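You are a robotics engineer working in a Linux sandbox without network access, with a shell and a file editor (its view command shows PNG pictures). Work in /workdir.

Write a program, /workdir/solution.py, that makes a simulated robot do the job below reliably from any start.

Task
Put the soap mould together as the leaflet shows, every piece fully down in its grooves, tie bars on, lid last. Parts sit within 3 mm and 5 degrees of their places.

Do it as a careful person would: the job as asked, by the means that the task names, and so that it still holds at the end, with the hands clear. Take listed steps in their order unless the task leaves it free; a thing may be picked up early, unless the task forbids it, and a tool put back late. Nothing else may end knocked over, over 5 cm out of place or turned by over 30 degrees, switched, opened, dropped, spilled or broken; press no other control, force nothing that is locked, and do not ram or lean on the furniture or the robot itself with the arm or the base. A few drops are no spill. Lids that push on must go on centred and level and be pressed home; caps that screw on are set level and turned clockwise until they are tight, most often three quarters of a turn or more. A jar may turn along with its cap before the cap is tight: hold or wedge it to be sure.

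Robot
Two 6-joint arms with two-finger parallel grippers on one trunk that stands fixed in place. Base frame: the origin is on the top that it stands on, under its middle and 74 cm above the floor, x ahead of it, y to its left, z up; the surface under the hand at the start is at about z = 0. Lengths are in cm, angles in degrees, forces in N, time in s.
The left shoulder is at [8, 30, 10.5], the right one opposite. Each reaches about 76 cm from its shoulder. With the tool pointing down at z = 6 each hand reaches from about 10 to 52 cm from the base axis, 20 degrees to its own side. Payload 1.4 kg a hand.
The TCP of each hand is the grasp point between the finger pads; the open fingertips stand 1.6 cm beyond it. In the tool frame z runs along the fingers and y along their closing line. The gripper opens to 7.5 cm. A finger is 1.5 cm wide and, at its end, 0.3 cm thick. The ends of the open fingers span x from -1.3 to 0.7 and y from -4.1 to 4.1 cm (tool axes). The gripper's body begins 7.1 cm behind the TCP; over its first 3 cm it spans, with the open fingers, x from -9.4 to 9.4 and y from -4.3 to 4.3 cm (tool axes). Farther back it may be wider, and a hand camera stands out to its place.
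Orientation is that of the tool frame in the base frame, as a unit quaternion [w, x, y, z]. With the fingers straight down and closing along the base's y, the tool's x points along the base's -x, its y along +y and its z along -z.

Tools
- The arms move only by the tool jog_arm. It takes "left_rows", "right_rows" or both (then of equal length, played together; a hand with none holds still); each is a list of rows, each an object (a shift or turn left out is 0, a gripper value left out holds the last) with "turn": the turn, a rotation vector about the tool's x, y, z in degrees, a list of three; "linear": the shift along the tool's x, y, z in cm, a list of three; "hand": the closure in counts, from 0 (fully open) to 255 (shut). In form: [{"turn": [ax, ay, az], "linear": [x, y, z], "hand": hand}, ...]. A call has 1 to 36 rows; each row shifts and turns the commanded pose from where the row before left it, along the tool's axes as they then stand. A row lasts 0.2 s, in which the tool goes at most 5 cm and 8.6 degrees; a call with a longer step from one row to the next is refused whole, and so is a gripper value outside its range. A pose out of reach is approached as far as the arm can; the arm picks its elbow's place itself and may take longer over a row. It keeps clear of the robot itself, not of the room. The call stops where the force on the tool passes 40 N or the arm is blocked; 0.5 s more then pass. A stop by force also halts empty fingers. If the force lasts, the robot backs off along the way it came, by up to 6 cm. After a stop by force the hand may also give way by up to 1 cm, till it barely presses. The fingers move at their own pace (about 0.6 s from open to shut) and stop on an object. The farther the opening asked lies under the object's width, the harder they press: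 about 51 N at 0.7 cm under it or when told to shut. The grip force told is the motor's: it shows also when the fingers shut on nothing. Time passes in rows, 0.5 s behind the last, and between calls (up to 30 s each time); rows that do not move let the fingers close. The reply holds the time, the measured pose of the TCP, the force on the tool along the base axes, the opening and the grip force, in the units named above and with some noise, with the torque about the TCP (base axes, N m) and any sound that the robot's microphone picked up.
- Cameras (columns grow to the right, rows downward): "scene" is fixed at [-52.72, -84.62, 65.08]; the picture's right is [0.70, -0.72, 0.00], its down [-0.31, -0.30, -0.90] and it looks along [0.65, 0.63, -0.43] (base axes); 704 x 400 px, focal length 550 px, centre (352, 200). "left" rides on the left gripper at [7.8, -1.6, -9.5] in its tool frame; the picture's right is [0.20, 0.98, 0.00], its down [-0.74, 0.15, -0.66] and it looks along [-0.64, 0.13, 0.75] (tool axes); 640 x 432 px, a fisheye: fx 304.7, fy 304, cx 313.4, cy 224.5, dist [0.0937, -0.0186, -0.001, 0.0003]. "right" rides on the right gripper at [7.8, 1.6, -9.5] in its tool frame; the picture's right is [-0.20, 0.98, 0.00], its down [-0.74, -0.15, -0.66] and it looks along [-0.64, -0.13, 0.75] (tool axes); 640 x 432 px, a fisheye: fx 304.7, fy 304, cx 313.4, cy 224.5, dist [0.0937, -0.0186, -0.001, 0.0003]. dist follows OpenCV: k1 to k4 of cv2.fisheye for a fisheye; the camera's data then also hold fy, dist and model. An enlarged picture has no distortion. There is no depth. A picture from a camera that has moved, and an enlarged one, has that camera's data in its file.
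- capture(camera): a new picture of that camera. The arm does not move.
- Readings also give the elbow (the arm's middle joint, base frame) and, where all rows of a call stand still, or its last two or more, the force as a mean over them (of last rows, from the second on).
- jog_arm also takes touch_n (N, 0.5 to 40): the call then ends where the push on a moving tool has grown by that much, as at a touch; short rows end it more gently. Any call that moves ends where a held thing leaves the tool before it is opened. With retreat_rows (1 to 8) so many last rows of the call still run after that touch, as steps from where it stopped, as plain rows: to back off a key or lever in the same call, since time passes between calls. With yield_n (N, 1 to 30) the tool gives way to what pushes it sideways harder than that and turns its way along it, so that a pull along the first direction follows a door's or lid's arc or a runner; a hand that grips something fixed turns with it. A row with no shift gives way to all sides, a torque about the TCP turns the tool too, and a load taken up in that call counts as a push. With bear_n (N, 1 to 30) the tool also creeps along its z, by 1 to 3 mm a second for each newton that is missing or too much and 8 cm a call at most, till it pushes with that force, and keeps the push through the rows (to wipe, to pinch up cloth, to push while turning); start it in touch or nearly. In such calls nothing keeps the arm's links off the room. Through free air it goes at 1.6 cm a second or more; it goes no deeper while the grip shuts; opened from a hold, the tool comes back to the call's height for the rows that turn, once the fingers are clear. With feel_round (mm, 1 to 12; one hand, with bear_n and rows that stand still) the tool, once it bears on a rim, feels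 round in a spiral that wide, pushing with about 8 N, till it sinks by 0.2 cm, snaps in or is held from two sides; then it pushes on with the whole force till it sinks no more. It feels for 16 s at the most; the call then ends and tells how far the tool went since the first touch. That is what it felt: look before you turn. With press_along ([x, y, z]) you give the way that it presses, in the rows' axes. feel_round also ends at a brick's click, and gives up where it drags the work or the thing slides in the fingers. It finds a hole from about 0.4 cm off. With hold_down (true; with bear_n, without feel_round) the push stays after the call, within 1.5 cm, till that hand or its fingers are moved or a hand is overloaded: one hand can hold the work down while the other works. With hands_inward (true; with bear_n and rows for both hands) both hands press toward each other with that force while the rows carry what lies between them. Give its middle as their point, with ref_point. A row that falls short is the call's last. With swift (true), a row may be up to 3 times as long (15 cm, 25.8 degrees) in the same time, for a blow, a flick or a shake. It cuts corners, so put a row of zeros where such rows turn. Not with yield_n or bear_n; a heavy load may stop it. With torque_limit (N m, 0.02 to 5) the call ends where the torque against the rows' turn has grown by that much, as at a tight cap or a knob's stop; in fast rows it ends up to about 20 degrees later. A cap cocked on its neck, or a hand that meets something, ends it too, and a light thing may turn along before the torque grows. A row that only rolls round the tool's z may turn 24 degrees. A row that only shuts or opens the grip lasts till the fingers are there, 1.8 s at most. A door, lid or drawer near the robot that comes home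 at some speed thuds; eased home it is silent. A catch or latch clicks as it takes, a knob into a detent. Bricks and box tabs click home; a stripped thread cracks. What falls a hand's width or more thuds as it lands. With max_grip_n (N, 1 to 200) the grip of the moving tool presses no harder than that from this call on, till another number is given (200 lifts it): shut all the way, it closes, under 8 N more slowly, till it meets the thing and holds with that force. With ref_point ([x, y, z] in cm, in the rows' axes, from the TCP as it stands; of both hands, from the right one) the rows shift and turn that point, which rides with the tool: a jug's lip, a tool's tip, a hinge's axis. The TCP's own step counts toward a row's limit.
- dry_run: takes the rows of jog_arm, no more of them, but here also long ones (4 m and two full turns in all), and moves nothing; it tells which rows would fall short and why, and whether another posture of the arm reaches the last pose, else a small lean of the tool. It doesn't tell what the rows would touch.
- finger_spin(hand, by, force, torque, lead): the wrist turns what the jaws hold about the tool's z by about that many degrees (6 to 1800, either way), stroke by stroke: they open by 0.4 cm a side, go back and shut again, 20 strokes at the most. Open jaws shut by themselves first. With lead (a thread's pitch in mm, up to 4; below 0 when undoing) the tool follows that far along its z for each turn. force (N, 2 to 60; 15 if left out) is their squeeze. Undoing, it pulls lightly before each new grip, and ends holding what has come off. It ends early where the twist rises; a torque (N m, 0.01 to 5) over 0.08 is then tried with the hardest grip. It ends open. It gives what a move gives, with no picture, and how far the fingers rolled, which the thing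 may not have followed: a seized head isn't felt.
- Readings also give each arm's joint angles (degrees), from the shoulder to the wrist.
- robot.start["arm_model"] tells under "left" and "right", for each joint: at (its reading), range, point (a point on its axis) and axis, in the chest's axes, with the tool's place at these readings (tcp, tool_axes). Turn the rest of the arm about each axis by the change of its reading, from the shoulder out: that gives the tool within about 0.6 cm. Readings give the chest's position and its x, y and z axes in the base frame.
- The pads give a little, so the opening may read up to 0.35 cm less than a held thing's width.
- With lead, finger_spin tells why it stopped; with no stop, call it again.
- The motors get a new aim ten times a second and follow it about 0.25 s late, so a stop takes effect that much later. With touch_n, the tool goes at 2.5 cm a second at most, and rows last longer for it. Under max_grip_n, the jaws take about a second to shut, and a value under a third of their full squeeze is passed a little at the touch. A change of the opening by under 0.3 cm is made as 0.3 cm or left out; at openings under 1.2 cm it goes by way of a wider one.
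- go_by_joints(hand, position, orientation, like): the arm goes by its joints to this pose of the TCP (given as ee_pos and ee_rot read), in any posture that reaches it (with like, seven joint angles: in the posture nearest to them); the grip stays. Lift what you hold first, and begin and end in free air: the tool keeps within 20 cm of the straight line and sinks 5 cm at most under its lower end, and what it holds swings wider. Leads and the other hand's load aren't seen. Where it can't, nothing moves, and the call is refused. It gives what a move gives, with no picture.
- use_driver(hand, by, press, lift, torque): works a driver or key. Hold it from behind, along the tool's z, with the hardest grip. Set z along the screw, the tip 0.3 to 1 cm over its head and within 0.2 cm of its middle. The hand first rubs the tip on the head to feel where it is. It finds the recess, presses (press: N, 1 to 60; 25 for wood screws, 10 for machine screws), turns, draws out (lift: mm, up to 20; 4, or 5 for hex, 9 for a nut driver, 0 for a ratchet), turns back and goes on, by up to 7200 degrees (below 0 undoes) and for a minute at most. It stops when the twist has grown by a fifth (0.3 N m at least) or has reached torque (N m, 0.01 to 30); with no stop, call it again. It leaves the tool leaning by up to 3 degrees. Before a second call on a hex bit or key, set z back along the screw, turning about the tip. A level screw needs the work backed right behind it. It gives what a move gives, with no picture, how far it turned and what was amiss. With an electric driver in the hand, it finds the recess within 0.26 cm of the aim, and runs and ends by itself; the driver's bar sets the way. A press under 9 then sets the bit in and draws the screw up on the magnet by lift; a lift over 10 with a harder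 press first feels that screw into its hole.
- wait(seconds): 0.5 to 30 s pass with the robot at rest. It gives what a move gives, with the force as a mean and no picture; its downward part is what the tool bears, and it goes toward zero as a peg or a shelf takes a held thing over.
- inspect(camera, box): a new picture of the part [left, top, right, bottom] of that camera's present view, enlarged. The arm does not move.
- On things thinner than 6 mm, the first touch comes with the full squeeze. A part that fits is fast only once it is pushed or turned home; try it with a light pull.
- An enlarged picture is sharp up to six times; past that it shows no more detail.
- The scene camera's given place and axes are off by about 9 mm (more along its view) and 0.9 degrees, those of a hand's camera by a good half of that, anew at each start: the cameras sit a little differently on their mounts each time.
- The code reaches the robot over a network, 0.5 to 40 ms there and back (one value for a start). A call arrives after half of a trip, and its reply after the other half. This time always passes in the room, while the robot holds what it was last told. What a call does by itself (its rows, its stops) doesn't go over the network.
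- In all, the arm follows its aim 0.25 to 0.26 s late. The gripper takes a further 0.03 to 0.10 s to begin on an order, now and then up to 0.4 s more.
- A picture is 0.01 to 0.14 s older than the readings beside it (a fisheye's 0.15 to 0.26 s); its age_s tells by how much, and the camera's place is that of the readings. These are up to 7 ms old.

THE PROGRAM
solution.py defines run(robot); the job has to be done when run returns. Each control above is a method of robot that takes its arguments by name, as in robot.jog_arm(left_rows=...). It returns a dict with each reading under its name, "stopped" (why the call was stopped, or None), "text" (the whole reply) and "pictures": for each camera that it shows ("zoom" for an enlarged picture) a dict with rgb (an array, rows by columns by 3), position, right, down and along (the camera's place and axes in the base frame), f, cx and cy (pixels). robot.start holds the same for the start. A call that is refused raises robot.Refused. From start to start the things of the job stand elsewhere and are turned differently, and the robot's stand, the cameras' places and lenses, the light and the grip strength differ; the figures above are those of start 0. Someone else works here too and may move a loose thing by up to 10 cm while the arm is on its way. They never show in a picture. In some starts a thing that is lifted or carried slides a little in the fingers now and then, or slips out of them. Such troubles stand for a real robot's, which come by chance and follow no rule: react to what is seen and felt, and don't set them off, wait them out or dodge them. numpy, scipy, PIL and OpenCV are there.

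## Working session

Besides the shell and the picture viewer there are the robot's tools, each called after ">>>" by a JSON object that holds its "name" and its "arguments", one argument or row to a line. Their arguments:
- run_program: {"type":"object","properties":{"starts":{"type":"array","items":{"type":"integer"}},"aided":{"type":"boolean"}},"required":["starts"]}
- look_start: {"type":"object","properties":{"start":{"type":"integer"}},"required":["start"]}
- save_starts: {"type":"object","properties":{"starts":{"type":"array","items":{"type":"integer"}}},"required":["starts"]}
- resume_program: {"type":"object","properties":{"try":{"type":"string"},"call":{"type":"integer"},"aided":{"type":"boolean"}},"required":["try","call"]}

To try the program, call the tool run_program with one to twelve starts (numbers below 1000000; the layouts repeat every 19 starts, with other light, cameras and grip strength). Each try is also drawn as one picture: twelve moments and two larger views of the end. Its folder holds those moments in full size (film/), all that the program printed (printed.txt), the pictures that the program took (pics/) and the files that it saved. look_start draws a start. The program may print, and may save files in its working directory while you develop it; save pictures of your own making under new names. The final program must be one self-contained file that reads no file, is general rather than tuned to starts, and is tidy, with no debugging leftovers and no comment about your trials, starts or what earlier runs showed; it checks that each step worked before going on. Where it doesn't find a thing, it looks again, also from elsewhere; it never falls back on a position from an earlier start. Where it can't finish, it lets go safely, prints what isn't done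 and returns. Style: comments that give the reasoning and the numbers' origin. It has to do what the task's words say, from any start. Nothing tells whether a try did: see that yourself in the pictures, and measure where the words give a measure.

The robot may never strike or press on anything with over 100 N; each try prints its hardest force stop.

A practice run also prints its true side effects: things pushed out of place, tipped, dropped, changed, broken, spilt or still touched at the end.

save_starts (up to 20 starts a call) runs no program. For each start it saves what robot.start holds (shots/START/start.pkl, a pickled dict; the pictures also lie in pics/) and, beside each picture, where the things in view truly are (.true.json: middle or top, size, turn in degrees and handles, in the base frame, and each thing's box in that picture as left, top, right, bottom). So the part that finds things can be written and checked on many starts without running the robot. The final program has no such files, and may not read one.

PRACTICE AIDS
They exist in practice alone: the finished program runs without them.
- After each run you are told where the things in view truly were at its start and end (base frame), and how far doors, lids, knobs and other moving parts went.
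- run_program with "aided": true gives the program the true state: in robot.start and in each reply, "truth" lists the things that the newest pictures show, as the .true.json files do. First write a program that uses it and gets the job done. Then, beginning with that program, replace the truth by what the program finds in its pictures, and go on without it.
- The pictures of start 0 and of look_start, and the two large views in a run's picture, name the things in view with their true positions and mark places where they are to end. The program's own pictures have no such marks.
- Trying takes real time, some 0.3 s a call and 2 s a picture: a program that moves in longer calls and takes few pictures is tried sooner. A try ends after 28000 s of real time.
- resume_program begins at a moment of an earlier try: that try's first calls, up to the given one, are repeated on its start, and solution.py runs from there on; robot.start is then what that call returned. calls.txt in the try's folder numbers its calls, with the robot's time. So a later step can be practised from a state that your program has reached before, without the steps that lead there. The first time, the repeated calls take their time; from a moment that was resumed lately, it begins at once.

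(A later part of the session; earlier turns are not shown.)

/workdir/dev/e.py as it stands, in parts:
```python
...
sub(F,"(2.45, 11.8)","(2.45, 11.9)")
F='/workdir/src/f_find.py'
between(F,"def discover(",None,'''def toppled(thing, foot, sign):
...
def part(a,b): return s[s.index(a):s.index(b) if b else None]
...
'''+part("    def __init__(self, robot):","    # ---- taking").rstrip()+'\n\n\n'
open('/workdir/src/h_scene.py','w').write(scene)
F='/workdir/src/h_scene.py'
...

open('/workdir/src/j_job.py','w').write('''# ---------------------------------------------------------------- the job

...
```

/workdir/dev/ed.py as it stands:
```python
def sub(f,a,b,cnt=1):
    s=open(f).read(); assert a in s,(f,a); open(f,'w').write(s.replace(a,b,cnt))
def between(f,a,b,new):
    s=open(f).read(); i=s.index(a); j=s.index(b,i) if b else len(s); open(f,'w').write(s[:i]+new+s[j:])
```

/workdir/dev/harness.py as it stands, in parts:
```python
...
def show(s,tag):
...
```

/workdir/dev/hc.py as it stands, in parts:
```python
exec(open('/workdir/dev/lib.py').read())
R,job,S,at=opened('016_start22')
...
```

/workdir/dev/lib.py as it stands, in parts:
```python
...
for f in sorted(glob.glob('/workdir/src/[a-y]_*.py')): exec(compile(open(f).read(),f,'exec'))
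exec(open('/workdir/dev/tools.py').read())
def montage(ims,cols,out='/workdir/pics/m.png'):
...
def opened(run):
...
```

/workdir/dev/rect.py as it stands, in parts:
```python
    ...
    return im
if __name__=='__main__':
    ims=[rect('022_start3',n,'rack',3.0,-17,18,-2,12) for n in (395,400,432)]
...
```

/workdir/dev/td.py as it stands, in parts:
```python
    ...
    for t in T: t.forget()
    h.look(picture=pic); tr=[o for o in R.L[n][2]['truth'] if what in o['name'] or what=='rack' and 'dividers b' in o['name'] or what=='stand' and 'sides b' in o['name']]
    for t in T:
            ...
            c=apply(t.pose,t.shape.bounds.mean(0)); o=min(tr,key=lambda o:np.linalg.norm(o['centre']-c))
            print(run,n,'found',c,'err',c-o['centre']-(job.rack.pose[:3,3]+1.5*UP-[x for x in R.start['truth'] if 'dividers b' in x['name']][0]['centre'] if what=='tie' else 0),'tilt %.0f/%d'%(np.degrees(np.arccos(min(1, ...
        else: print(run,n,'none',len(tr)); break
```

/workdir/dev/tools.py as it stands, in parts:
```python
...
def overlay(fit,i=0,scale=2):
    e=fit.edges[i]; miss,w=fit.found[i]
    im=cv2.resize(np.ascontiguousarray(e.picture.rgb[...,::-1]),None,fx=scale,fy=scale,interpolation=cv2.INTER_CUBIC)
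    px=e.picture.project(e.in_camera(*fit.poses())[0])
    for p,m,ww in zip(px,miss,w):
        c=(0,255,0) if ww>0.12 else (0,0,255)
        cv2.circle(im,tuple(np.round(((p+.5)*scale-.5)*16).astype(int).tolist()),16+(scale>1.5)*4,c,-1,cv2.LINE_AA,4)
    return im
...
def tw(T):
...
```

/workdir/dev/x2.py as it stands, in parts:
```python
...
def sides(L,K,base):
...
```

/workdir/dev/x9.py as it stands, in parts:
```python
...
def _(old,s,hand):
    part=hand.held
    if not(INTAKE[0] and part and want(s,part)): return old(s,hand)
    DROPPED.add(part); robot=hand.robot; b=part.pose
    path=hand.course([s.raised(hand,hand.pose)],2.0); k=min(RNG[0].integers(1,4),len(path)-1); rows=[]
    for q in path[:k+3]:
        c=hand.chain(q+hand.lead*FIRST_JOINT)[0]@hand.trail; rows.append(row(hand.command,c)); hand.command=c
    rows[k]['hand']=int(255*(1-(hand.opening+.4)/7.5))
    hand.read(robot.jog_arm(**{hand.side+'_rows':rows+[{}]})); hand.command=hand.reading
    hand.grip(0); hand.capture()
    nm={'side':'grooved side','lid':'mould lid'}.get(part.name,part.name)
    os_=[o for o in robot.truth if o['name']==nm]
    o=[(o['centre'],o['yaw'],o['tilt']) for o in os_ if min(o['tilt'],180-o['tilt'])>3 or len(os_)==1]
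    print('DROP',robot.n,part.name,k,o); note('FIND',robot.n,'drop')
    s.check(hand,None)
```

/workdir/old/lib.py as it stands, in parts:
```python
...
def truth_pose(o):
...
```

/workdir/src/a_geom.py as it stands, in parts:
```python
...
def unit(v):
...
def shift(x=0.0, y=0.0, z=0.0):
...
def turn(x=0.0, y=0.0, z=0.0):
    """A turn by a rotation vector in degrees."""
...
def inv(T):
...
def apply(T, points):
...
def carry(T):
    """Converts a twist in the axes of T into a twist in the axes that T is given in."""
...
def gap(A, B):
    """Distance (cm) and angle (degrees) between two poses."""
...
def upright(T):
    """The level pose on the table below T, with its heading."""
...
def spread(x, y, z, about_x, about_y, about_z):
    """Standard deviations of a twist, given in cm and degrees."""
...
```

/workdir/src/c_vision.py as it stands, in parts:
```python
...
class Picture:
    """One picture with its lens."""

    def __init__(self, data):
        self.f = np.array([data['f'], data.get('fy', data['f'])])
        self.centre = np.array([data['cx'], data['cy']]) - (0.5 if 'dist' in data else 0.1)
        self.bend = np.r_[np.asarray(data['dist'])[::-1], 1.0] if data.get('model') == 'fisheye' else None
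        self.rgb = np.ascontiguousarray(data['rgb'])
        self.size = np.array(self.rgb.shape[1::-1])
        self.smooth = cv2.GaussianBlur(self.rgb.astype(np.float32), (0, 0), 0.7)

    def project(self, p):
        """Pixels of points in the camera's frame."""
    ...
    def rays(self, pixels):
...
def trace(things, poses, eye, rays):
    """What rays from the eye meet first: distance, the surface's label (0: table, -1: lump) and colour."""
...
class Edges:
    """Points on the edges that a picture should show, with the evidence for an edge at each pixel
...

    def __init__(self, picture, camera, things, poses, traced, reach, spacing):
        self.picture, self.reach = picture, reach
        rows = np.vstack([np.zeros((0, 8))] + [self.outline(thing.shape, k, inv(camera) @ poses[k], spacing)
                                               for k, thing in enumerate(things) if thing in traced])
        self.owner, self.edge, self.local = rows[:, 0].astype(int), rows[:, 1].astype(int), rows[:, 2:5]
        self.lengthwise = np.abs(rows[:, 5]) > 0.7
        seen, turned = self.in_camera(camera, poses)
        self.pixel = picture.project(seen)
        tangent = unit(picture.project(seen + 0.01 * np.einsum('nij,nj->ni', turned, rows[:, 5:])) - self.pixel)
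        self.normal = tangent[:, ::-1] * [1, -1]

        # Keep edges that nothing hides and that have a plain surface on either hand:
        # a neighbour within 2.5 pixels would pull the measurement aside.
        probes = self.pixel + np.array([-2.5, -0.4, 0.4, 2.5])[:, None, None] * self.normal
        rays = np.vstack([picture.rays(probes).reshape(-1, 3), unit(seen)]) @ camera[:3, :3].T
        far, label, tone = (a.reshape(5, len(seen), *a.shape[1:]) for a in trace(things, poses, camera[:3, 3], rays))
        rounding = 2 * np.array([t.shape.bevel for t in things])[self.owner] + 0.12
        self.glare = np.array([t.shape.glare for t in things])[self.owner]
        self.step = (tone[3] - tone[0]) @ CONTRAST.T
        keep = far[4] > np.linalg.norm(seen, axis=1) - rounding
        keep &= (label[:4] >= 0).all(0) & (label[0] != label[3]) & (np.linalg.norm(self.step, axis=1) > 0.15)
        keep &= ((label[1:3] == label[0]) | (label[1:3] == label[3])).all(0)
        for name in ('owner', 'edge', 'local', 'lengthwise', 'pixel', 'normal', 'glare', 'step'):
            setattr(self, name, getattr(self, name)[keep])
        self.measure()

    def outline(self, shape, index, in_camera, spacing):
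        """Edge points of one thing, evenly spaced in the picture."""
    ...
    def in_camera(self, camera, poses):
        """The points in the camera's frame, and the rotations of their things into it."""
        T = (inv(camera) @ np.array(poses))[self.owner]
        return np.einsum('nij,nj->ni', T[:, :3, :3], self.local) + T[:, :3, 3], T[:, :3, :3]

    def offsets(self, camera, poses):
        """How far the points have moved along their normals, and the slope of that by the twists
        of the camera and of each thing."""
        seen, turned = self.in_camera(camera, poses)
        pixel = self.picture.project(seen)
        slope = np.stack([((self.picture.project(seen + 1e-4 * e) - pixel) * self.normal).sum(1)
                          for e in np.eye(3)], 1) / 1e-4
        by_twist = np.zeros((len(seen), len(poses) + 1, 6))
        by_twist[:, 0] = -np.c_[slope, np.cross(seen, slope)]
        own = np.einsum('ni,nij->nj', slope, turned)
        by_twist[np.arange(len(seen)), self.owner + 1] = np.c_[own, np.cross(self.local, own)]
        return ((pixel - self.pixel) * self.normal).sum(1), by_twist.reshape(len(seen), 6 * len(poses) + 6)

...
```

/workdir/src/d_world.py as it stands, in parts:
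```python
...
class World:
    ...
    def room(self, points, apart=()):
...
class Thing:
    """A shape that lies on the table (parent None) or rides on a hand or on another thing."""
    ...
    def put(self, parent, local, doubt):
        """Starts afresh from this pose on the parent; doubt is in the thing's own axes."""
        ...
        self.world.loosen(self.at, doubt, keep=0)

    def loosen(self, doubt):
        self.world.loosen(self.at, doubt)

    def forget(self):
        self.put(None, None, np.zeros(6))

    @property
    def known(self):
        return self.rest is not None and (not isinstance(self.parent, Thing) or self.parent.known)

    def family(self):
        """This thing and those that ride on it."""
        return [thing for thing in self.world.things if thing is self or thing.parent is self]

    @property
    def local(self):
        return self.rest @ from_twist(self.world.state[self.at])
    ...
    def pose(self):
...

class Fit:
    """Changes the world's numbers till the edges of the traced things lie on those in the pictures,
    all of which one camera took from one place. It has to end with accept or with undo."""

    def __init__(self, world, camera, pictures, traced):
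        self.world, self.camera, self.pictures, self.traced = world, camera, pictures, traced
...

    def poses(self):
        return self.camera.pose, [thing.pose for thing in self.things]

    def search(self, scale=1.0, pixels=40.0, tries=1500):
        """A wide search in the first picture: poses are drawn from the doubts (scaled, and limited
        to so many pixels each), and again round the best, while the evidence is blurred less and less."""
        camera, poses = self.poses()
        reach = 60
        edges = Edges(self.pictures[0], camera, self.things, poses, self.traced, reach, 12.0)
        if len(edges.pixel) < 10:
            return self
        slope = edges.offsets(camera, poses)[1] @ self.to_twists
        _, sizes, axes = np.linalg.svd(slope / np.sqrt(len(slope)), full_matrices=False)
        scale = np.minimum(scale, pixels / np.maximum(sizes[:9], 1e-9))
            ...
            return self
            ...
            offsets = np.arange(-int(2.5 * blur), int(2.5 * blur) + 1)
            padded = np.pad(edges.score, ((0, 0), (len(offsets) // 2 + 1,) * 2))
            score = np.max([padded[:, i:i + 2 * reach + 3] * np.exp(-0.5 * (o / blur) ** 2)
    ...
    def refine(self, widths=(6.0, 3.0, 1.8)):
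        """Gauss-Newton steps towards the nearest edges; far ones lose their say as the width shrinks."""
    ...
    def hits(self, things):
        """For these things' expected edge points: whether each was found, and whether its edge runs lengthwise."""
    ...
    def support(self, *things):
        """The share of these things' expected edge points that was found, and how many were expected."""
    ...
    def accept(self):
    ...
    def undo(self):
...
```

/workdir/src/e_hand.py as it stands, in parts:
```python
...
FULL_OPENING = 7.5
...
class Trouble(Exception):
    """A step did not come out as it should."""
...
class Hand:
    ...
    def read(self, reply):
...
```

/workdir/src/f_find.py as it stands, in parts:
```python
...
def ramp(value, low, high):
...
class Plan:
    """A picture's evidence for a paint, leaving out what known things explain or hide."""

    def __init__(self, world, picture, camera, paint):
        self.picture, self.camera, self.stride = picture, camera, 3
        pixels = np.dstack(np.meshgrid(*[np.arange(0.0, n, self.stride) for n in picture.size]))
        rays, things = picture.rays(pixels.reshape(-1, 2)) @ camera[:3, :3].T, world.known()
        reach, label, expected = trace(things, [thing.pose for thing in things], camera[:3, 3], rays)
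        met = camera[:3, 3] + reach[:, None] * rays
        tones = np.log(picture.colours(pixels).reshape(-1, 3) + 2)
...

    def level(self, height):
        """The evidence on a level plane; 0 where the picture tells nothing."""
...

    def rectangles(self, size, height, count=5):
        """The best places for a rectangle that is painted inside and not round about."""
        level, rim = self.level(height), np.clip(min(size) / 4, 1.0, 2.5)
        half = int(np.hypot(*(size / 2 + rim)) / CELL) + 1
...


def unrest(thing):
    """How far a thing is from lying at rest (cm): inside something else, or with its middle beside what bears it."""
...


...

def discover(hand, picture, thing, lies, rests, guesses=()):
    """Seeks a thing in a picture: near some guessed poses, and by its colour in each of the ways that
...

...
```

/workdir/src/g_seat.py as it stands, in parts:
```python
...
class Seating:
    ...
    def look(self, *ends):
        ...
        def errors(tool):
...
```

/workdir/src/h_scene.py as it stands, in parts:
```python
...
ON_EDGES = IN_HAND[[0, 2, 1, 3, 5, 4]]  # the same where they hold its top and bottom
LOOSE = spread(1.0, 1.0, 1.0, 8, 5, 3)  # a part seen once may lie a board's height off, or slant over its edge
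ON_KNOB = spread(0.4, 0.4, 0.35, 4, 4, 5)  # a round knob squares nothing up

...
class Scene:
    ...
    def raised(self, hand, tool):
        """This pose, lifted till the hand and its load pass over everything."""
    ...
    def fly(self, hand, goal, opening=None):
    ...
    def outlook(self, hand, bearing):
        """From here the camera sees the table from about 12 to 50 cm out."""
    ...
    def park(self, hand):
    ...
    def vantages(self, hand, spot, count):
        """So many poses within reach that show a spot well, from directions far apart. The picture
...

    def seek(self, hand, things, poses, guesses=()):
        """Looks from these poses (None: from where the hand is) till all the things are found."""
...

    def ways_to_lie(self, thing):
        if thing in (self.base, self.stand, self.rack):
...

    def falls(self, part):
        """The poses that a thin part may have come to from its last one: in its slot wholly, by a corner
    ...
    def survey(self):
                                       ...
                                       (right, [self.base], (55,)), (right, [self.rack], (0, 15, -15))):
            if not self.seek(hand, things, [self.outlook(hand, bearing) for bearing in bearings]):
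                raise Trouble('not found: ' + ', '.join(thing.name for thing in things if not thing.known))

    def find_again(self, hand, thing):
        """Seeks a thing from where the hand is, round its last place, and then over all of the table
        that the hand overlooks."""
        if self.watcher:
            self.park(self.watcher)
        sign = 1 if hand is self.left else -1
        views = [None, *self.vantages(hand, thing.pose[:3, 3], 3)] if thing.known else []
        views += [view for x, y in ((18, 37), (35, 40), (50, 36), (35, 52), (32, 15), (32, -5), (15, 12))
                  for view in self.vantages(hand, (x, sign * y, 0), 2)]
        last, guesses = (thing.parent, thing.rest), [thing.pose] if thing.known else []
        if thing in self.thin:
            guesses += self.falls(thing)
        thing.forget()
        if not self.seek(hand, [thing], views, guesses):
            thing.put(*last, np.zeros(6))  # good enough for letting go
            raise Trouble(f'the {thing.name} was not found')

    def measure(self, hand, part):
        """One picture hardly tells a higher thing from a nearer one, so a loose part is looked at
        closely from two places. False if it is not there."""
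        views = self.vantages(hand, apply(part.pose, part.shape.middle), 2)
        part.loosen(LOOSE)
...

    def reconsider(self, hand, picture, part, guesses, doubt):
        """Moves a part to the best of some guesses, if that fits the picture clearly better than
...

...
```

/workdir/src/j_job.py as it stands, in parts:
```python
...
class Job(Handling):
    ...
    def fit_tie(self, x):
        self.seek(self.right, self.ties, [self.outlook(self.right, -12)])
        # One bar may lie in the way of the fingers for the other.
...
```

View /workdir/pics/m.png

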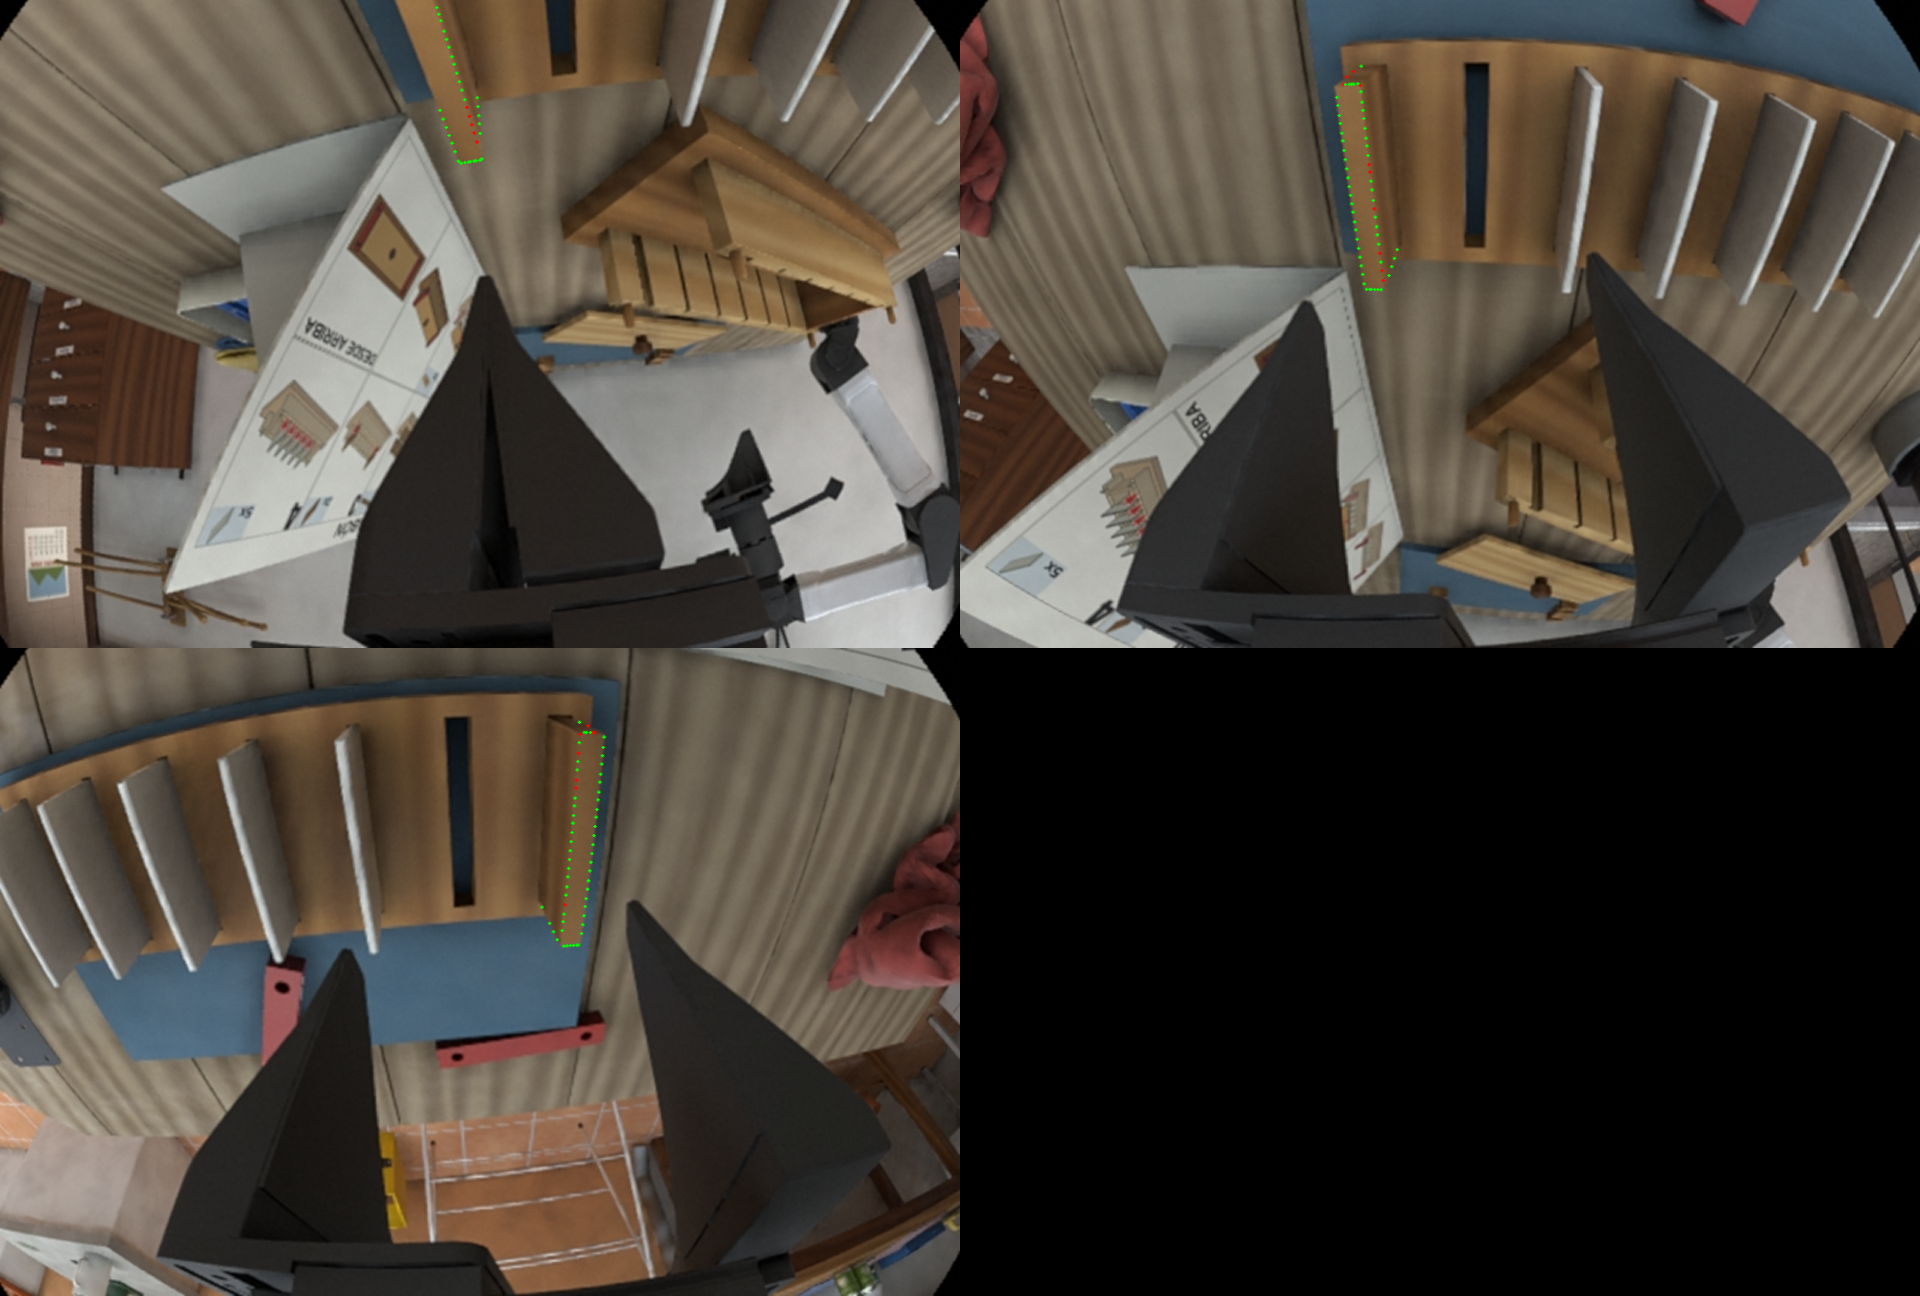

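```bash
cd /workdir && python3 - <<'E'
import sys; sys.path.insert(0,'dev')
from ed import *
f='src/c_vision.py'
sub(f,'''    """One picture with its lens."""
''','''    """One picture with its lens. offset is where it was taken from, seen from the camera's present place."""
''')
sub(f,"""        self.smooth = cv2.GaussianBlur(self.rgb.astype(np.float32), (0, 0), 0.7)
""","""        self.smooth = cv2.GaussianBlur(self.rgb.astype(np.float32), (0, 0), 0.7)
        self.offset = np.eye(4)
""")
sub(f,"""        self.picture, self.reach = picture, reach
        rows = np.vstack([np.zeros((0, 8))] + [self.outline(thing.shape, k, inv(camera) @ poses[k], spacing)
""","""        self.picture, self.reach, eye = picture, reach, camera @ picture.offset
        rows = np.vstack([np.zeros((0, 8))] + [self.outline(thing.shape, k, inv(eye) @ poses[k], spacing)
""")
sub(f,"unit(seen)]) @ camera[:3, :3].T","unit(seen)]) @ eye[:3, :3].T")
sub(f,"in trace(things, poses, camera[:3, 3], rays))","in trace(things, poses, eye[:3, 3], rays))")
sub(f,"T = (inv(camera) @ np.array(poses))[self.owner]","T = (inv(camera @ self.picture.offset) @ np.array(poses))[self.owner]")
sub(f,"by_twist[:, 0] = -np.c_[slope, np.cross(seen, slope)]","by_twist[:, 0] = -np.c_[slope, np.cross(seen, slope)] @ carry(inv(self.picture.offset))")

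f='src/d_world.py'
sub(f,'''    @property
    def known(self):
''','''    def mark(self):
        """A shapeless thing that stays where this one is now, and shares its errors."""
        mark = Thing(self.world, 'mark')
        mark.put(None, self.pose, np.zeros(6))
        link = np.eye(len(self.world.state))
        link[mark.at] = self.slope()
        self.world.cover = link @ self.world.cover @ link.T
        return mark

    @property
    def known(self):
''')
sub(f,'''    """Changes the world's numbers till the edges of the traced things lie on those in the pictures,
    all of which one camera took from one place. It has to end with accept or with undo."""''','''    """Changes the world's numbers till the edges of the traced things lie on those in one camera's
    pictures. It has to end with accept or with undo."""''')
sub(f,'''        """A wide search in the first picture: poses are drawn from the doubts (scaled, and limited
        to so many pixels each), and again round the best, while the evidence is blurred less and less."""
        camera, poses = self.poses()
        reach = 60
        edges = Edges(self.pictures[0], camera, self.things, poses, self.traced, reach, 12.0)
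        if len(edges.pixel) < 10:
            return self
        slope = edges.offsets(camera, poses)[1] @ self.to_twists
''','''        """A wide search: poses are drawn from the doubts (scaled, and limited to so many pixels each),
        and again round the best, while the evidence is blurred less and less."""
        camera, poses = self.poses()
        reach = 60
        edges = [Edges(picture, camera, self.things, poses, self.traced, reach, 12.0) for picture in self.pictures]
        evidence = np.vstack([e.score for e in edges])
        if len(evidence) < 10:
            return self
        slope = np.vstack([e.offsets(camera, poses)[1] for e in edges]) @ self.to_twists
''')
sub(f,"padded = np.pad(edges.score,","padded = np.pad(evidence,")

f='src/f_find.py'
between(f,"def discover(",None,'''def discover(hand, pictures, thing, lies, rests, guesses=()):
    """Seeks a thing in some pictures together: near some guessed poses, and by its colour in each of the
    ways that it may lie (turns of its own axes) and rest (a height, and how much that is in doubt, as it
    is for a thing that slants over an edge)."""
    world = hand.world
    thing.forget()

    def attempt(guess, doubt):
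        thing.put(None, guess, np.abs(carry(pose((inv(guess) @ upright(guess))[:3, :3]))) @ doubt)
        return Fit(world, hand.camera, pictures, thing.family()).search(pixels=10).refine()

    def explained():
        fit = Fit(world, hand.camera, pictures, world.known()).refine((1.8,))
        fit.undo()
        share, count = fit.support()
        return count * (share - 0.55)

    def merit(fit):
        """What the thing adds to the edges that are explained: edges taken from its neighbours don't count.
        An end of it has to show. And as one picture hardly tells a higher thing from a nearer one,
        it has to rest on something, and not within it."""
        (found, lengthwise), gain = fit.hits(thing.family()), 0
        free = world.room([apply(thing.pose, thing.shape.middle)], thing.family()) > -0.1
        if free and found.sum() > 0.65 * len(found) and (found & ~lengthwise).sum() >= 4:
            gain = (0.5 + 0.5 * ramp(unrest(thing), 1.0, 0.25)) * (explained() - without - 0.1 * fit.step @ fit.step)
        fit.undo()
        return gain

    # Each start is a pose, its doubt, and a weight: a slanting pose has more freedom to fit, so it has to fit better.
    starts = [(guess, scale * spread(0.7, 0.4, 0.15, 4, 1, 3), 1) for guess in guesses for scale in (0.2, 1)]
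    plan, without = Plan(world, pictures[0], hand.camera.pose @ pictures[0].offset, thing.paint), explained()
    for lie, (height, play) in product(lies, rests):
        low, high = np.sort(apply(lie, thing.shape.body), 0)
        lying, doubt = shift(*-(low + high)[:2] / 2, height - low[2]) @ lie, spread(1.0, 1.0, play, 5 * play, 5 * play, 3)
        starts += [(place @ lying, doubt, 1 - play / 2.5 / len(pictures))
                   for place in plan.rectangles((high - low)[:2], height + 0.75 * (high - low)[2])]
    merits = [weight * merit(attempt(guess, doubt)) for guess, doubt, weight in starts]
    thing.forget()
    if max(merits, default=0) > 0.5 * thing.shape.size.sum():
        attempt(*starts[np.argmax(merits)][:2]).accept()
    return thing.known
''')

f='src/h_scene.py'
sub(f,"LOOSE = spread(1.0, 1.0, 1.0, 8, 5, 3)  # a part seen once may lie a board's height off, or slant over its edge\n","")
between(f,"    def seek(","    def ways_to_lie",'''    def seek(self, hand, things, rounds, guesses=()):
        """Looks from one round of poses after the other, till the pictures of a round show all the things."""
        for views in filter(None, rounds):
            pictures, marks = [], []
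            for view in views:
                self.fly(hand, self.raised(hand, view), None if hand.held else FULL_OPENING)
                pictures += hand.look().pictures
                marks.append(hand.camera.mark())
            for picture, mark in zip(pictures, marks):
                picture.offset = inv(hand.camera.pose) @ mark.pose
            if all(thing.known or discover(hand, pictures, thing, *self.ways_to_lie(thing), guesses) for thing in things):
                return True
        return False

''')
sub(f,"[self.outlook(hand, bearing) for bearing in bearings]","[[self.outlook(hand, bearing)] for bearing in bearings]")
between(f,"    def find_again(","    def reconsider",'''    def find_again(self, hand, thing):
        """Seeks a thing from three sides of its last place, and then over all of the table that the hand overlooks."""
        if self.watcher:
            self.park(self.watcher)
        sign = 1 if hand is self.left else -1
        spots = [(x, sign * y, 0) for x, y in ((35, 40), (18, 37), (50, 36), (35, 52), (32, 15), (32, -5), (15, 12))]
        last, guesses = (thing.parent, thing.rest), []
        if thing.known:
            spots.insert(0, apply(thing.pose, thing.shape.middle))
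            guesses = [thing.pose, *self.falls(thing)] if thing in self.thin else [thing.pose]
        thing.forget()
        if not self.seek(hand, [thing], (self.vantages(hand, spot, 3) for spot in spots), guesses):
            thing.put(*last, np.zeros(6))  # good enough for letting go
            raise Trouble(f'the {thing.name} was not found')
        if thing in self.thin:
            board, home = self.homes[thing]
            distance, angle = gap(board.pose @ home, thing.pose)
            if distance < 0.4 and angle < 10:  # it is in its slot
                thing.put(board, inv(board.pose) @ thing.pose, spread(0.05, 0.05, 0.02, 0.5, 0.1, 0.3))

''')
sub('src/j_job.py',"[self.outlook(self.right, -12)]","[[self.outlook(self.right, -12)]]")
E
cat > dev/tm.py <<'E'
# offline multi-view discover: run part n1 n2 ..
from lib import *
def trial(run,what,ns,guess=True,R=None):
    R,job,S,at=R or opened(run)
    name,k=(what.split(':')+['0'])[:2]; part=getattr(job,name); part=part[int(k)] if isinstance(part,list) else part
    pics=[]; places=[]
    hand,_=at(ns[0]); guesses=[]
    if part in job.thin:
        board,home=job.homes[part]; part.put(None,upright(board.pose@home),np.zeros(6)); job.handled.add(part); guesses=[inv(board.pose)@g for g in job.falls(part)]
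    anchor=job.rack if hand is job.right else job.stand
    if part not in job.thin and part.known and guess: guesses=[inv(anchor.pose)@part.pose]
    for n in ns:
        hand,pic=at(n); part.forget(); hand.look(picture=pic); pics.append(pic); places.append(inv(anchor.pose)@hand.camera.pose)
    for p,q in zip(pics,places): p.offset=inv(places[-1])@q
    t0=time.time(); ok=discover(hand,pics,part,*job.ways_to_lie(part),[anchor.pose@g for g in guesses])
    nm={'side':'grooved side','lid':'mould lid'}.get(part.name,part.name); tr=[o for n in ns for o in R.L[n][2]['truth'] if o['name']==nm]
    A=truth_pose(dict(name='x',**{k:v for k,v in [o for o in R.start['truth'] if ('dividers b' if anchor is job.rack else 'sides b') in o['name']][0].items() if k!='name'}))
    A=min((A@turn(z=a) for a in (0,90,180,270)),key=lambda A:gap(A,anchor.pose)[1])
    if not ok: print(run,what,ns,'NONE'); return
    c=apply(A@inv(anchor.pose)@part.pose,part.shape.bounds.mean(0)); o=min(tr,key=lambda o:np.linalg.norm(o['centre']-c))
    print(run,what,ns,'at',c,'err',c-o['centre'],'tilt %.0f/%d'%(np.degrees(np.arccos(min(1,part.pose[2,2]))),o['tilt']),'unrest %.2f'%unrest(part),'%.0fs'%(time.time()-t0),flush=True)
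if __name__=='__main__':
    trial(sys.argv[1],sys.argv[2],[int(n) for n in sys.argv[3:]])
E
cd dev; export OMP_NUM_THREADS=1; (python3 tm.py 028_start6 ends:1 231 238 ; python3 tm.py 028_start6 ends:1 231 ; python3 tm.py 028_start4 sides:0 60 63 ) & (python3 tm.py 028_start3 dividers:0 245 248; python3 tm.py 027_start14 ends:1 170 173;  python3 tm.py 027_start9 ties:0 414 417 ) ; wait
```

```text
028_start6 ends:1 [231, 238] at [ 50.81 -22.43   4.37] err [-0.09 -0.03 -0.03] tilt 0/0 unrest 0.05 8s
028_start3 dividers:0 [245, 248] at [ 23.95 -20.46   3.21] err [0.05 0.04 0.01] tilt 90/90 unrest 0.05 10s
028_start6 ends:1 [231] at [ 50.88 -22.43   4.48] err [-0.02 -0.03  0.08] tilt 2/0 unrest 0.11 8s
027_start14 ends:1 [170, 173] at [ 58.27 -19.17   0.54] err [10.67 -0.87 -2.96] tilt 89/90 unrest 0.03 6s
027_start9 ties:0 [414, 417] at [ 28.59 -46.98   2.13] err [-0.01  0.02 -0.07] tilt 0/0 unrest 0.02 4s
028_start4 sides:0 [60, 63] at [39.85 47.67  4.73] err [ 0.15  0.87 -1.37] tilt 64/41 unrest 0.40 9s
numpy/_core/fromnumeric.py:3860: RuntimeWarning: Mean of empty slice.
  return _methods._mean(a, axis=axis, dtype=dtype,
numpy/_core/_methods.py:136: RuntimeWarning: invalid value encountered in divide
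  ret = um.true_divide(
numpy/_core/fromnumeric.py:3860: RuntimeWarning: Mean of empty slice.
  return _methods._mean(a, axis=axis, dtype=dtype,
numpy/_core/_methods.py:136: RuntimeWarning: invalid value encountered in divide
  ret = um.true_divide(
numpy/_core/fromnumeric.py:3860: RuntimeWarning: Mean of empty slice.
  return _methods._mean(a, axis=axis, dtype=dtype,
numpy/_core/_methods.py:136: RuntimeWarning: invalid value encountered in divide
  ret = um.true_divide(
```

```bash
cd /workdir && python3 - <<'E'
import sys; sys.path.insert(0,'dev')
from ed import *
f='src/c_vision.py'
sub(f,"self.picture, self.reach, eye = picture, reach, camera @ picture.offset","self.picture, self.reach = picture, reach")
sub(f,"inv(eye) @ poses[k]","inv(camera) @ poses[k]")
sub(f,"@ eye[:3, :3].T","@ camera[:3, :3].T"); sub(f,"poses, eye[:3, 3], rays))","poses, camera[:3, 3], rays))")
sub(f,"inv(camera @ self.picture.offset)","inv(camera)")
f='src/d_world.py'
between(f,"    def poses(self):","    def search",'''    def poses(self, picture):
        return stood(self.camera, picture, self.things)

''')
sub(f,'''class Fit:''','''def stood(camera, picture, things):
    """The poses of a camera and of things when a picture was taken. What rides on its hand went with it."""
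    then = camera.pose @ picture.offset
    return then, [then @ inv(camera.local) @ thing.local if thing.parent is camera.parent else thing.pose for thing in things]


class Fit:''')
sub(f,'''        camera, poses = self.poses()
        reach = 60
        edges = [Edges(picture, camera, self.things, poses, self.traced, reach, 12.0) for picture in self.pictures]
''','''        reach = 60
        edges = [Edges(p, *self.poses(p), self.things, self.traced, reach, 12.0) for p in self.pictures]
''')
sub(f,"e.offsets(camera, poses)[1]","e.offsets(*self.poses(e.picture))[1]")
sub(f,'''            camera, poses = self.poses()
            self.edges = [Edges(p, camera, self.things, poses, self.traced,''','''            self.edges = [Edges(p, *self.poses(p), self.things, self.traced,''')
sub(f,'''                camera, poses = self.poses()
''','')
sub(f,"edges.offsets(camera, poses)","edges.offsets(*self.poses(edges.picture))")
sub('src/c_vision.py',"def __init__(self, picture, camera, things, poses, traced, reach, spacing):","def __init__(self, picture, camera, poses, things, traced, reach, spacing):")
sub('dev/tools.py',"fit.poses()","fit.poses(e.picture)")
f='src/f_find.py'
sub(f,'''    def __init__(self, world, picture, camera, paint):
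        self.picture, self.camera, self.stride = picture, camera, 3
''','''    def __init__(self, hand, picture, paint):
        things = hand.world.known()
        camera, poses = stood(hand.camera, picture, things)
        self.picture, self.camera, self.stride = picture, camera, 3
''')
sub(f,'''        rays, things = picture.rays(pixels.reshape(-1, 2)) @ camera[:3, :3].T, world.known()
        reach, label, expected = trace(things, [thing.pose for thing in things], camera[:3, 3], rays)
''','''        rays = picture.rays(pixels.reshape(-1, 2)) @ camera[:3, :3].T
        reach, label, expected = trace(things, poses, camera[:3, 3], rays)
''')
s=open(f).read(); i=s.index("    def rectangles("); j=s.index("def unrest")
body=s[i:j]; body='\n'.join(l[4:] if l.startswith('    ') else l for l in body.split('\n'))
body=body.replace("def rectangles(self, size, height, count=5):","def rectangles(level, size, count=5):").replace("level, rim = self.level(height), np.clip","rim = np.clip").replace('"""The best places for a rectangle','"""The best places in a level plane\'s evidence for a rectangle')
open(f,'w').write(s[:i]+'\n'+body+s[j:])
sub(f,"plan, without = Plan(world, pictures[0], hand.camera.pose @ pictures[0].offset, thing.paint), explained()","plans, without = [Plan(hand, picture, thing.paint) for picture in pictures], explained()")
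sub(f,'''        starts += [(place @ lying, doubt, 1 - play / 2.5 / len(pictures))
                   for place in plan.rectangles((high - low)[:2], height + 0.75 * (high - low)[2])]
''','''        level = np.mean([plan.level(height + 0.75 * (high - low)[2]) for plan in plans], 0)
        starts += [(place @ lying, doubt, 1 - play / 2.5 / len(pictures)) for place in rectangles(level, (high - low)[:2])]
''')
sub(f,"pictures, world.known()).refine((1.8,))","pictures, [t for t in world.known() if t.parent is not hand]).refine((1.8,))")
sub(f,"""    thing.forget()
    if max(merits""","""    DEBUG(locals())
    thing.forget()
    if max(merits""")
open('dev/tools.py','a').write("def DEBUG(l): pass\n")
open('dev/tm.py','w').write(open('dev/tm.py').read().replace("if __name__","""def dbg(l):
    ims=[]
    for r,k in enumerate(np.argsort(l['merits'])[::-1][:5]):
        fit=l['attempt'](*l['starts'][k][:2]); t=l['thing']; f,lw=fit.hits([t])
        print('   ',k,'%.1f'%l['merits'][k],f.sum(),len(f),(f&~lw).sum(),apply(t.pose,t.shape.middle),t.pose[2,:3],'unrest %.2f chi2 %.1f'%(unrest(t),fit.step@fit.step))
        if r<2: ims+=[overlay(fit,i,1) for i in range(len(fit.pictures))]
        fit.undo()
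    montage(ims,len(ims)//2)
if os.environ.get('V'): import lib; lib.DEBUG=dbg
if __name__"""))
E
cd dev; export OMP_NUM_THREADS=1; (python3 tm.py 028_start4 sides:0 60 63 ) & (V=1 python3 tm.py 027_start14 ends:1 170 173 ) ; wait
```

```text
(no output)
```

```bash
cd /workdir/dev; tail -22 tm.py
```

```text
(no output)
```

```bash
cd /workdir && cat > dev/tm.py <<'E'
# offline multi-view discover: run part n1 n2 ..
from lib import *
import lib
def dbg(l):
    ims=[]
    for r,k in enumerate(np.argsort(l['merits'])[::-1][:6]):
        fit=l['attempt'](*l['starts'][k][:2]); t=l['thing']; f,lw=fit.hits([t])
        print('   ',k,'%.1f'%l['merits'][k],f.sum(),len(f),(f&~lw).sum(),apply(t.pose,t.shape.middle),t.pose[2,:3],'unrest %.2f chi2 %.1f'%(unrest(t),fit.step@fit.step))
        if r<2: ims+=[overlay(fit,i,1) for i in range(len(fit.pictures))]
        fit.undo()
    montage(ims,len(ims)//2)
if os.environ.get('V'): lib.DEBUG=dbg
def trial(run,what,ns,guess=True,R=None):
    R,job,S,at=R or opened(run)
    name,k=(what.split(':')+['0'])[:2]; part=getattr(job,name); part=part[int(k)] if isinstance(part,list) else part
    pics=[]; places=[]
    hand,_=at(ns[0]); guesses=[]
    anchor=job.rack if hand is job.right else job.stand
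    if part in job.thin:
        board,home=job.homes[part]; part.put(None,upright(board.pose@home),np.zeros(6)); job.handled.add(part); guesses=[inv(board.pose)@g for g in job.falls(part)]
    if part not in job.thin and part.known and guess: guesses=[inv(anchor.pose)@part.pose]
    for n in ns:
        hand,pic=at(n); part.forget(); hand.look(picture=pic); pics.append(pic); places.append(inv(anchor.pose)@hand.camera.pose)
    for p,q in zip(pics,places): p.offset=inv(places[-1])@q
    t0=time.time(); ok=discover(hand,pics,part,*job.ways_to_lie(part),[anchor.pose@g for g in guesses])
    nm={'side':'grooved side','lid':'mould lid'}.get(part.name,part.name); tr=[o for n in ns for o in R.L[n][2]['truth'] if o['name']==nm]
    A=truth_pose(dict(name='x',**{k:v for k,v in [o for o in R.start['truth'] if ('dividers b' if anchor is job.rack else 'sides b') in o['name']][0].items() if k!='name'}))
    A=min((A@turn(z=a) for a in (0,90,180,270)),key=lambda A:gap(A,anchor.pose)[1])
    if not ok: print(run,what,ns,'NONE'); return
    c=apply(A@inv(anchor.pose)@part.pose,part.shape.bounds.mean(0)); o=min(tr,key=lambda o:np.linalg.norm(o['centre']-c))
    print(run,what,ns,'at',c,'err',c-o['centre'],'tilt %.0f/%d'%(np.degrees(np.arccos(min(1,part.pose[2,2]))),o['tilt']),'unrest %.2f'%unrest(part),'%.0fs'%(time.time()-t0),flush=True)
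if __name__=='__main__':
    trial(sys.argv[1],sys.argv[2],[int(n) for n in sys.argv[3:]])
E
cd dev; rm -f ../pics/m.png; export OMP_NUM_THREADS=1; (python3 tm.py 028_start4 sides:0 60 63 ) & (V=1 python3 tm.py 027_start14 ends:1 170 173 ) ; wait
```

```text
028_start4 sides:0 [60, 63] at [39.83 47.55  5.01] err [ 0.13  0.75 -1.09] tilt 58/41 unrest 0.28 11s
    104 83.3 103 123 37 [ 46.17 -18.31   3.46] [ 0.    1.   -0.02] unrest 0.07 chi2 1.9
    99 76.2 90 105 24 [ 46.21 -18.28   3.46] [ 0.    1.   -0.02] unrest 0.08 chi2 17.3
    13 10.1 94 109 9 [ 52.91 -21.34   1.96] [ 0.02 -0.31  0.95] unrest 1.12 chi2 17.8
    98 5.3 39 47 14 [ 46.94 -59.18   2.34] [-0.04  1.    0.05] unrest inf chi2 8.4
    106 5.0 38 45 12 [ 46.62 -56.06   3.78] [-0.03  1.    0.02] unrest inf chi2 3.2
    94 4.8 36 42 9 [ 47.02 -59.47   2.15] [-0.01  1.    0.03] unrest inf chi2 18.8
027_start14 ends:1 [170, 173] at [ 47.59 -18.3    3.48] err [-0.01 -0.   -0.02] tilt 91/90 unrest 0.07 12s
```

View /workdir/pics/m.png

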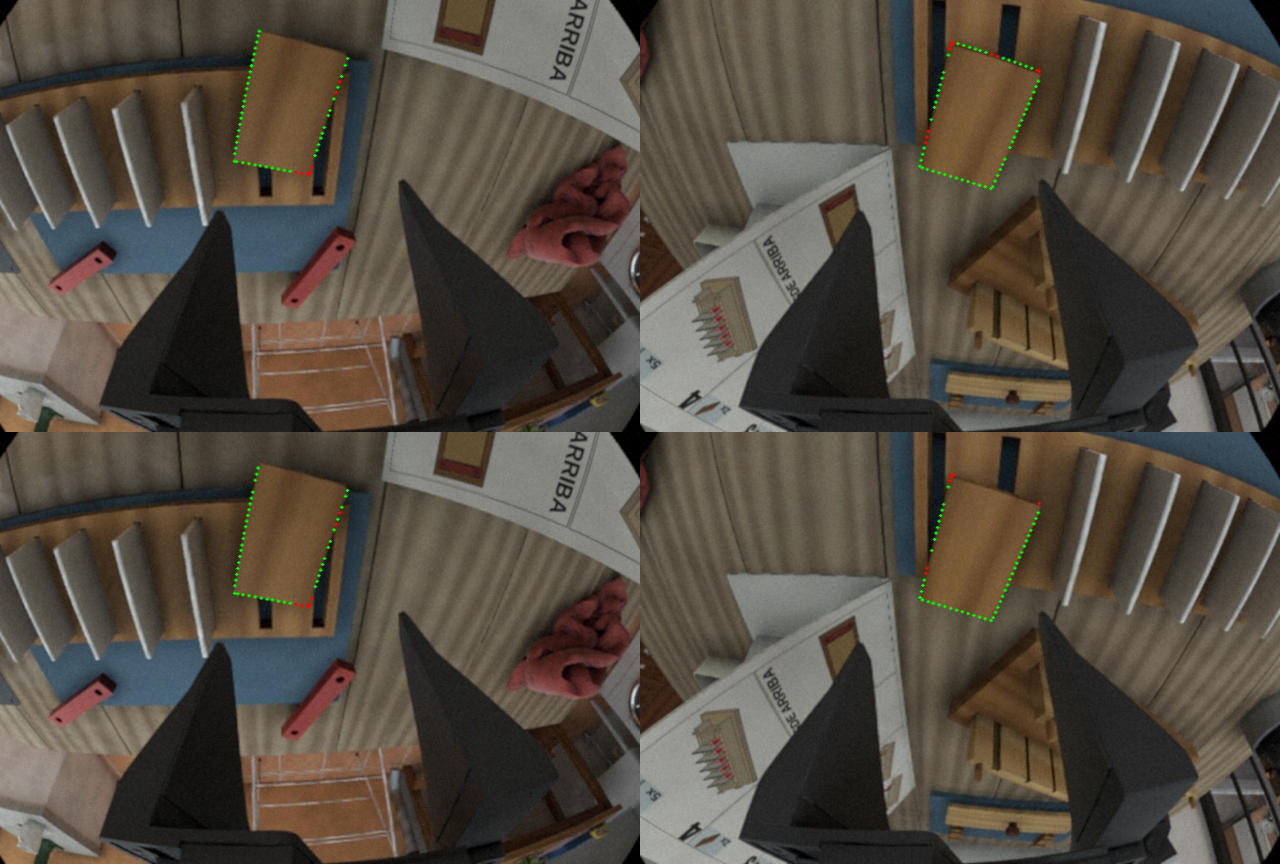

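```bash
cd /workdir/dev; rm -f ../pics/m.png; export OMP_NUM_THREADS=1; V=1 python3 tm.py 028_start4 sides:0 60 63; cat > /tmp/t2.py <<'E'
exec(open('/workdir/dev/lib.py').read())
R,job,S,at=opened('028_start4'); at(60); part=job.sides[0]; board,home=job.homes[part]
print('now',tw(inv(board.pose@home)@part.pose)); part.put(None,upright(board.pose@home),np.zeros(6))
for g in job.falls(part): print(tw(inv(board.pose@home)@g))
E
python3 /tmp/t2.py
```

```text
    37 174.0 184 215 5 [39.46 46.15  4.51] [-0.    0.85  0.52] unrest 0.28 chi2 13.4
    61 0.0 158 449 18 [39.29 39.75  5.33] [0.   0.43 0.9 ] unrest 1.78 chi2 6.7
    59 0.0 54 328 16 [38.54 35.58  3.69] [-0.04 -0.85  0.52] unrest 0.70 chi2 1.6
    58 0.0 49 400 19 [38.68 35.76  3.89] [-0.01 -0.84  0.54] unrest 0.46 chi2 10.4
    57 0.0 167 348 9 [39.57 42.61  3.02] [0.   0.97 0.24] unrest 0.03 chi2 1.6
    60 0.0 145 468 11 [39.3  39.96  5.2 ] [0.   0.32 0.95] unrest 0.85 chi2 8.8
028_start4 sides:0 [60, 63] at [39.83 47.55  5.01] err [ 0.13  0.75 -1.09] tilt 58/41 unrest 0.28 11s
now [ 0.65  0.48  1.31 40.86  0.22  0.04]
[0. 0. 0. 0. 0. 0.]
[0.  0.  1.6 0.  0.  0. ]
[ 0.    0.    0.8   0.    2.78 -0.  ]
[ 0.    0.    0.8  -0.   -2.78 -0.  ]
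[  0.    -4.29   2.32 -90.24   0.08   0.08]
[  0.    -3.59   2.32 -90.24   0.08   0.08]
[ 0.   -3.59  1.76 11.76  0.1  -0.01]
[  0.    -2.89   2.31 -90.24   0.08   0.08]
[ 0.   -2.89  1.83 17.76  0.1  -0.02]
[  0.    -2.19   2.31 -90.24   0.08   0.08]
[ 0.   -2.19  1.89 23.76  0.1  -0.02]
[  0.    -1.49   2.31 -90.24   0.08   0.08]
[ 0.   -1.5   0.32 26.76  0.1  -0.02]
[  0.    -0.79   2.3  -90.24   0.08   0.08]
[ 0.   -0.8   0.39 32.76  0.1  -0.03]
[  0.    -0.1    0.69 -78.24   0.08   0.07]
[ 0.   -0.1   0.44 38.76  0.1  -0.03]
[  0.     0.6    0.68 -78.24   0.08   0.07]
[ 0.    0.61  2.12 47.76  0.09 -0.04]
[  0.     1.3    0.54 -51.24   0.09   0.04]
[ 0.    1.3   0.25 20.76  0.1  -0.02]
[  0.     2.01   2.25 -69.24   0.09   0.06]
[ 0.    2.    0.65 68.76  0.09 -0.06]
[  0.     2.7    0.58 -57.24   0.09   0.05]
[ 0.    2.7   0.67 77.76  0.08 -0.07]
[  0.     3.4    0.57 -57.24   0.09   0.05]
[ 0.    3.4   0.67 77.76  0.08 -0.07]
[  0.     4.1    0.57 -57.24   0.09   0.05]
[ 0.    4.1   0.67 77.76  0.08 -0.07]
[  0.     4.8    0.57 -57.24   0.09   0.05]
[ 0.    4.8   0.2  17.76  0.1  -0.02]
```

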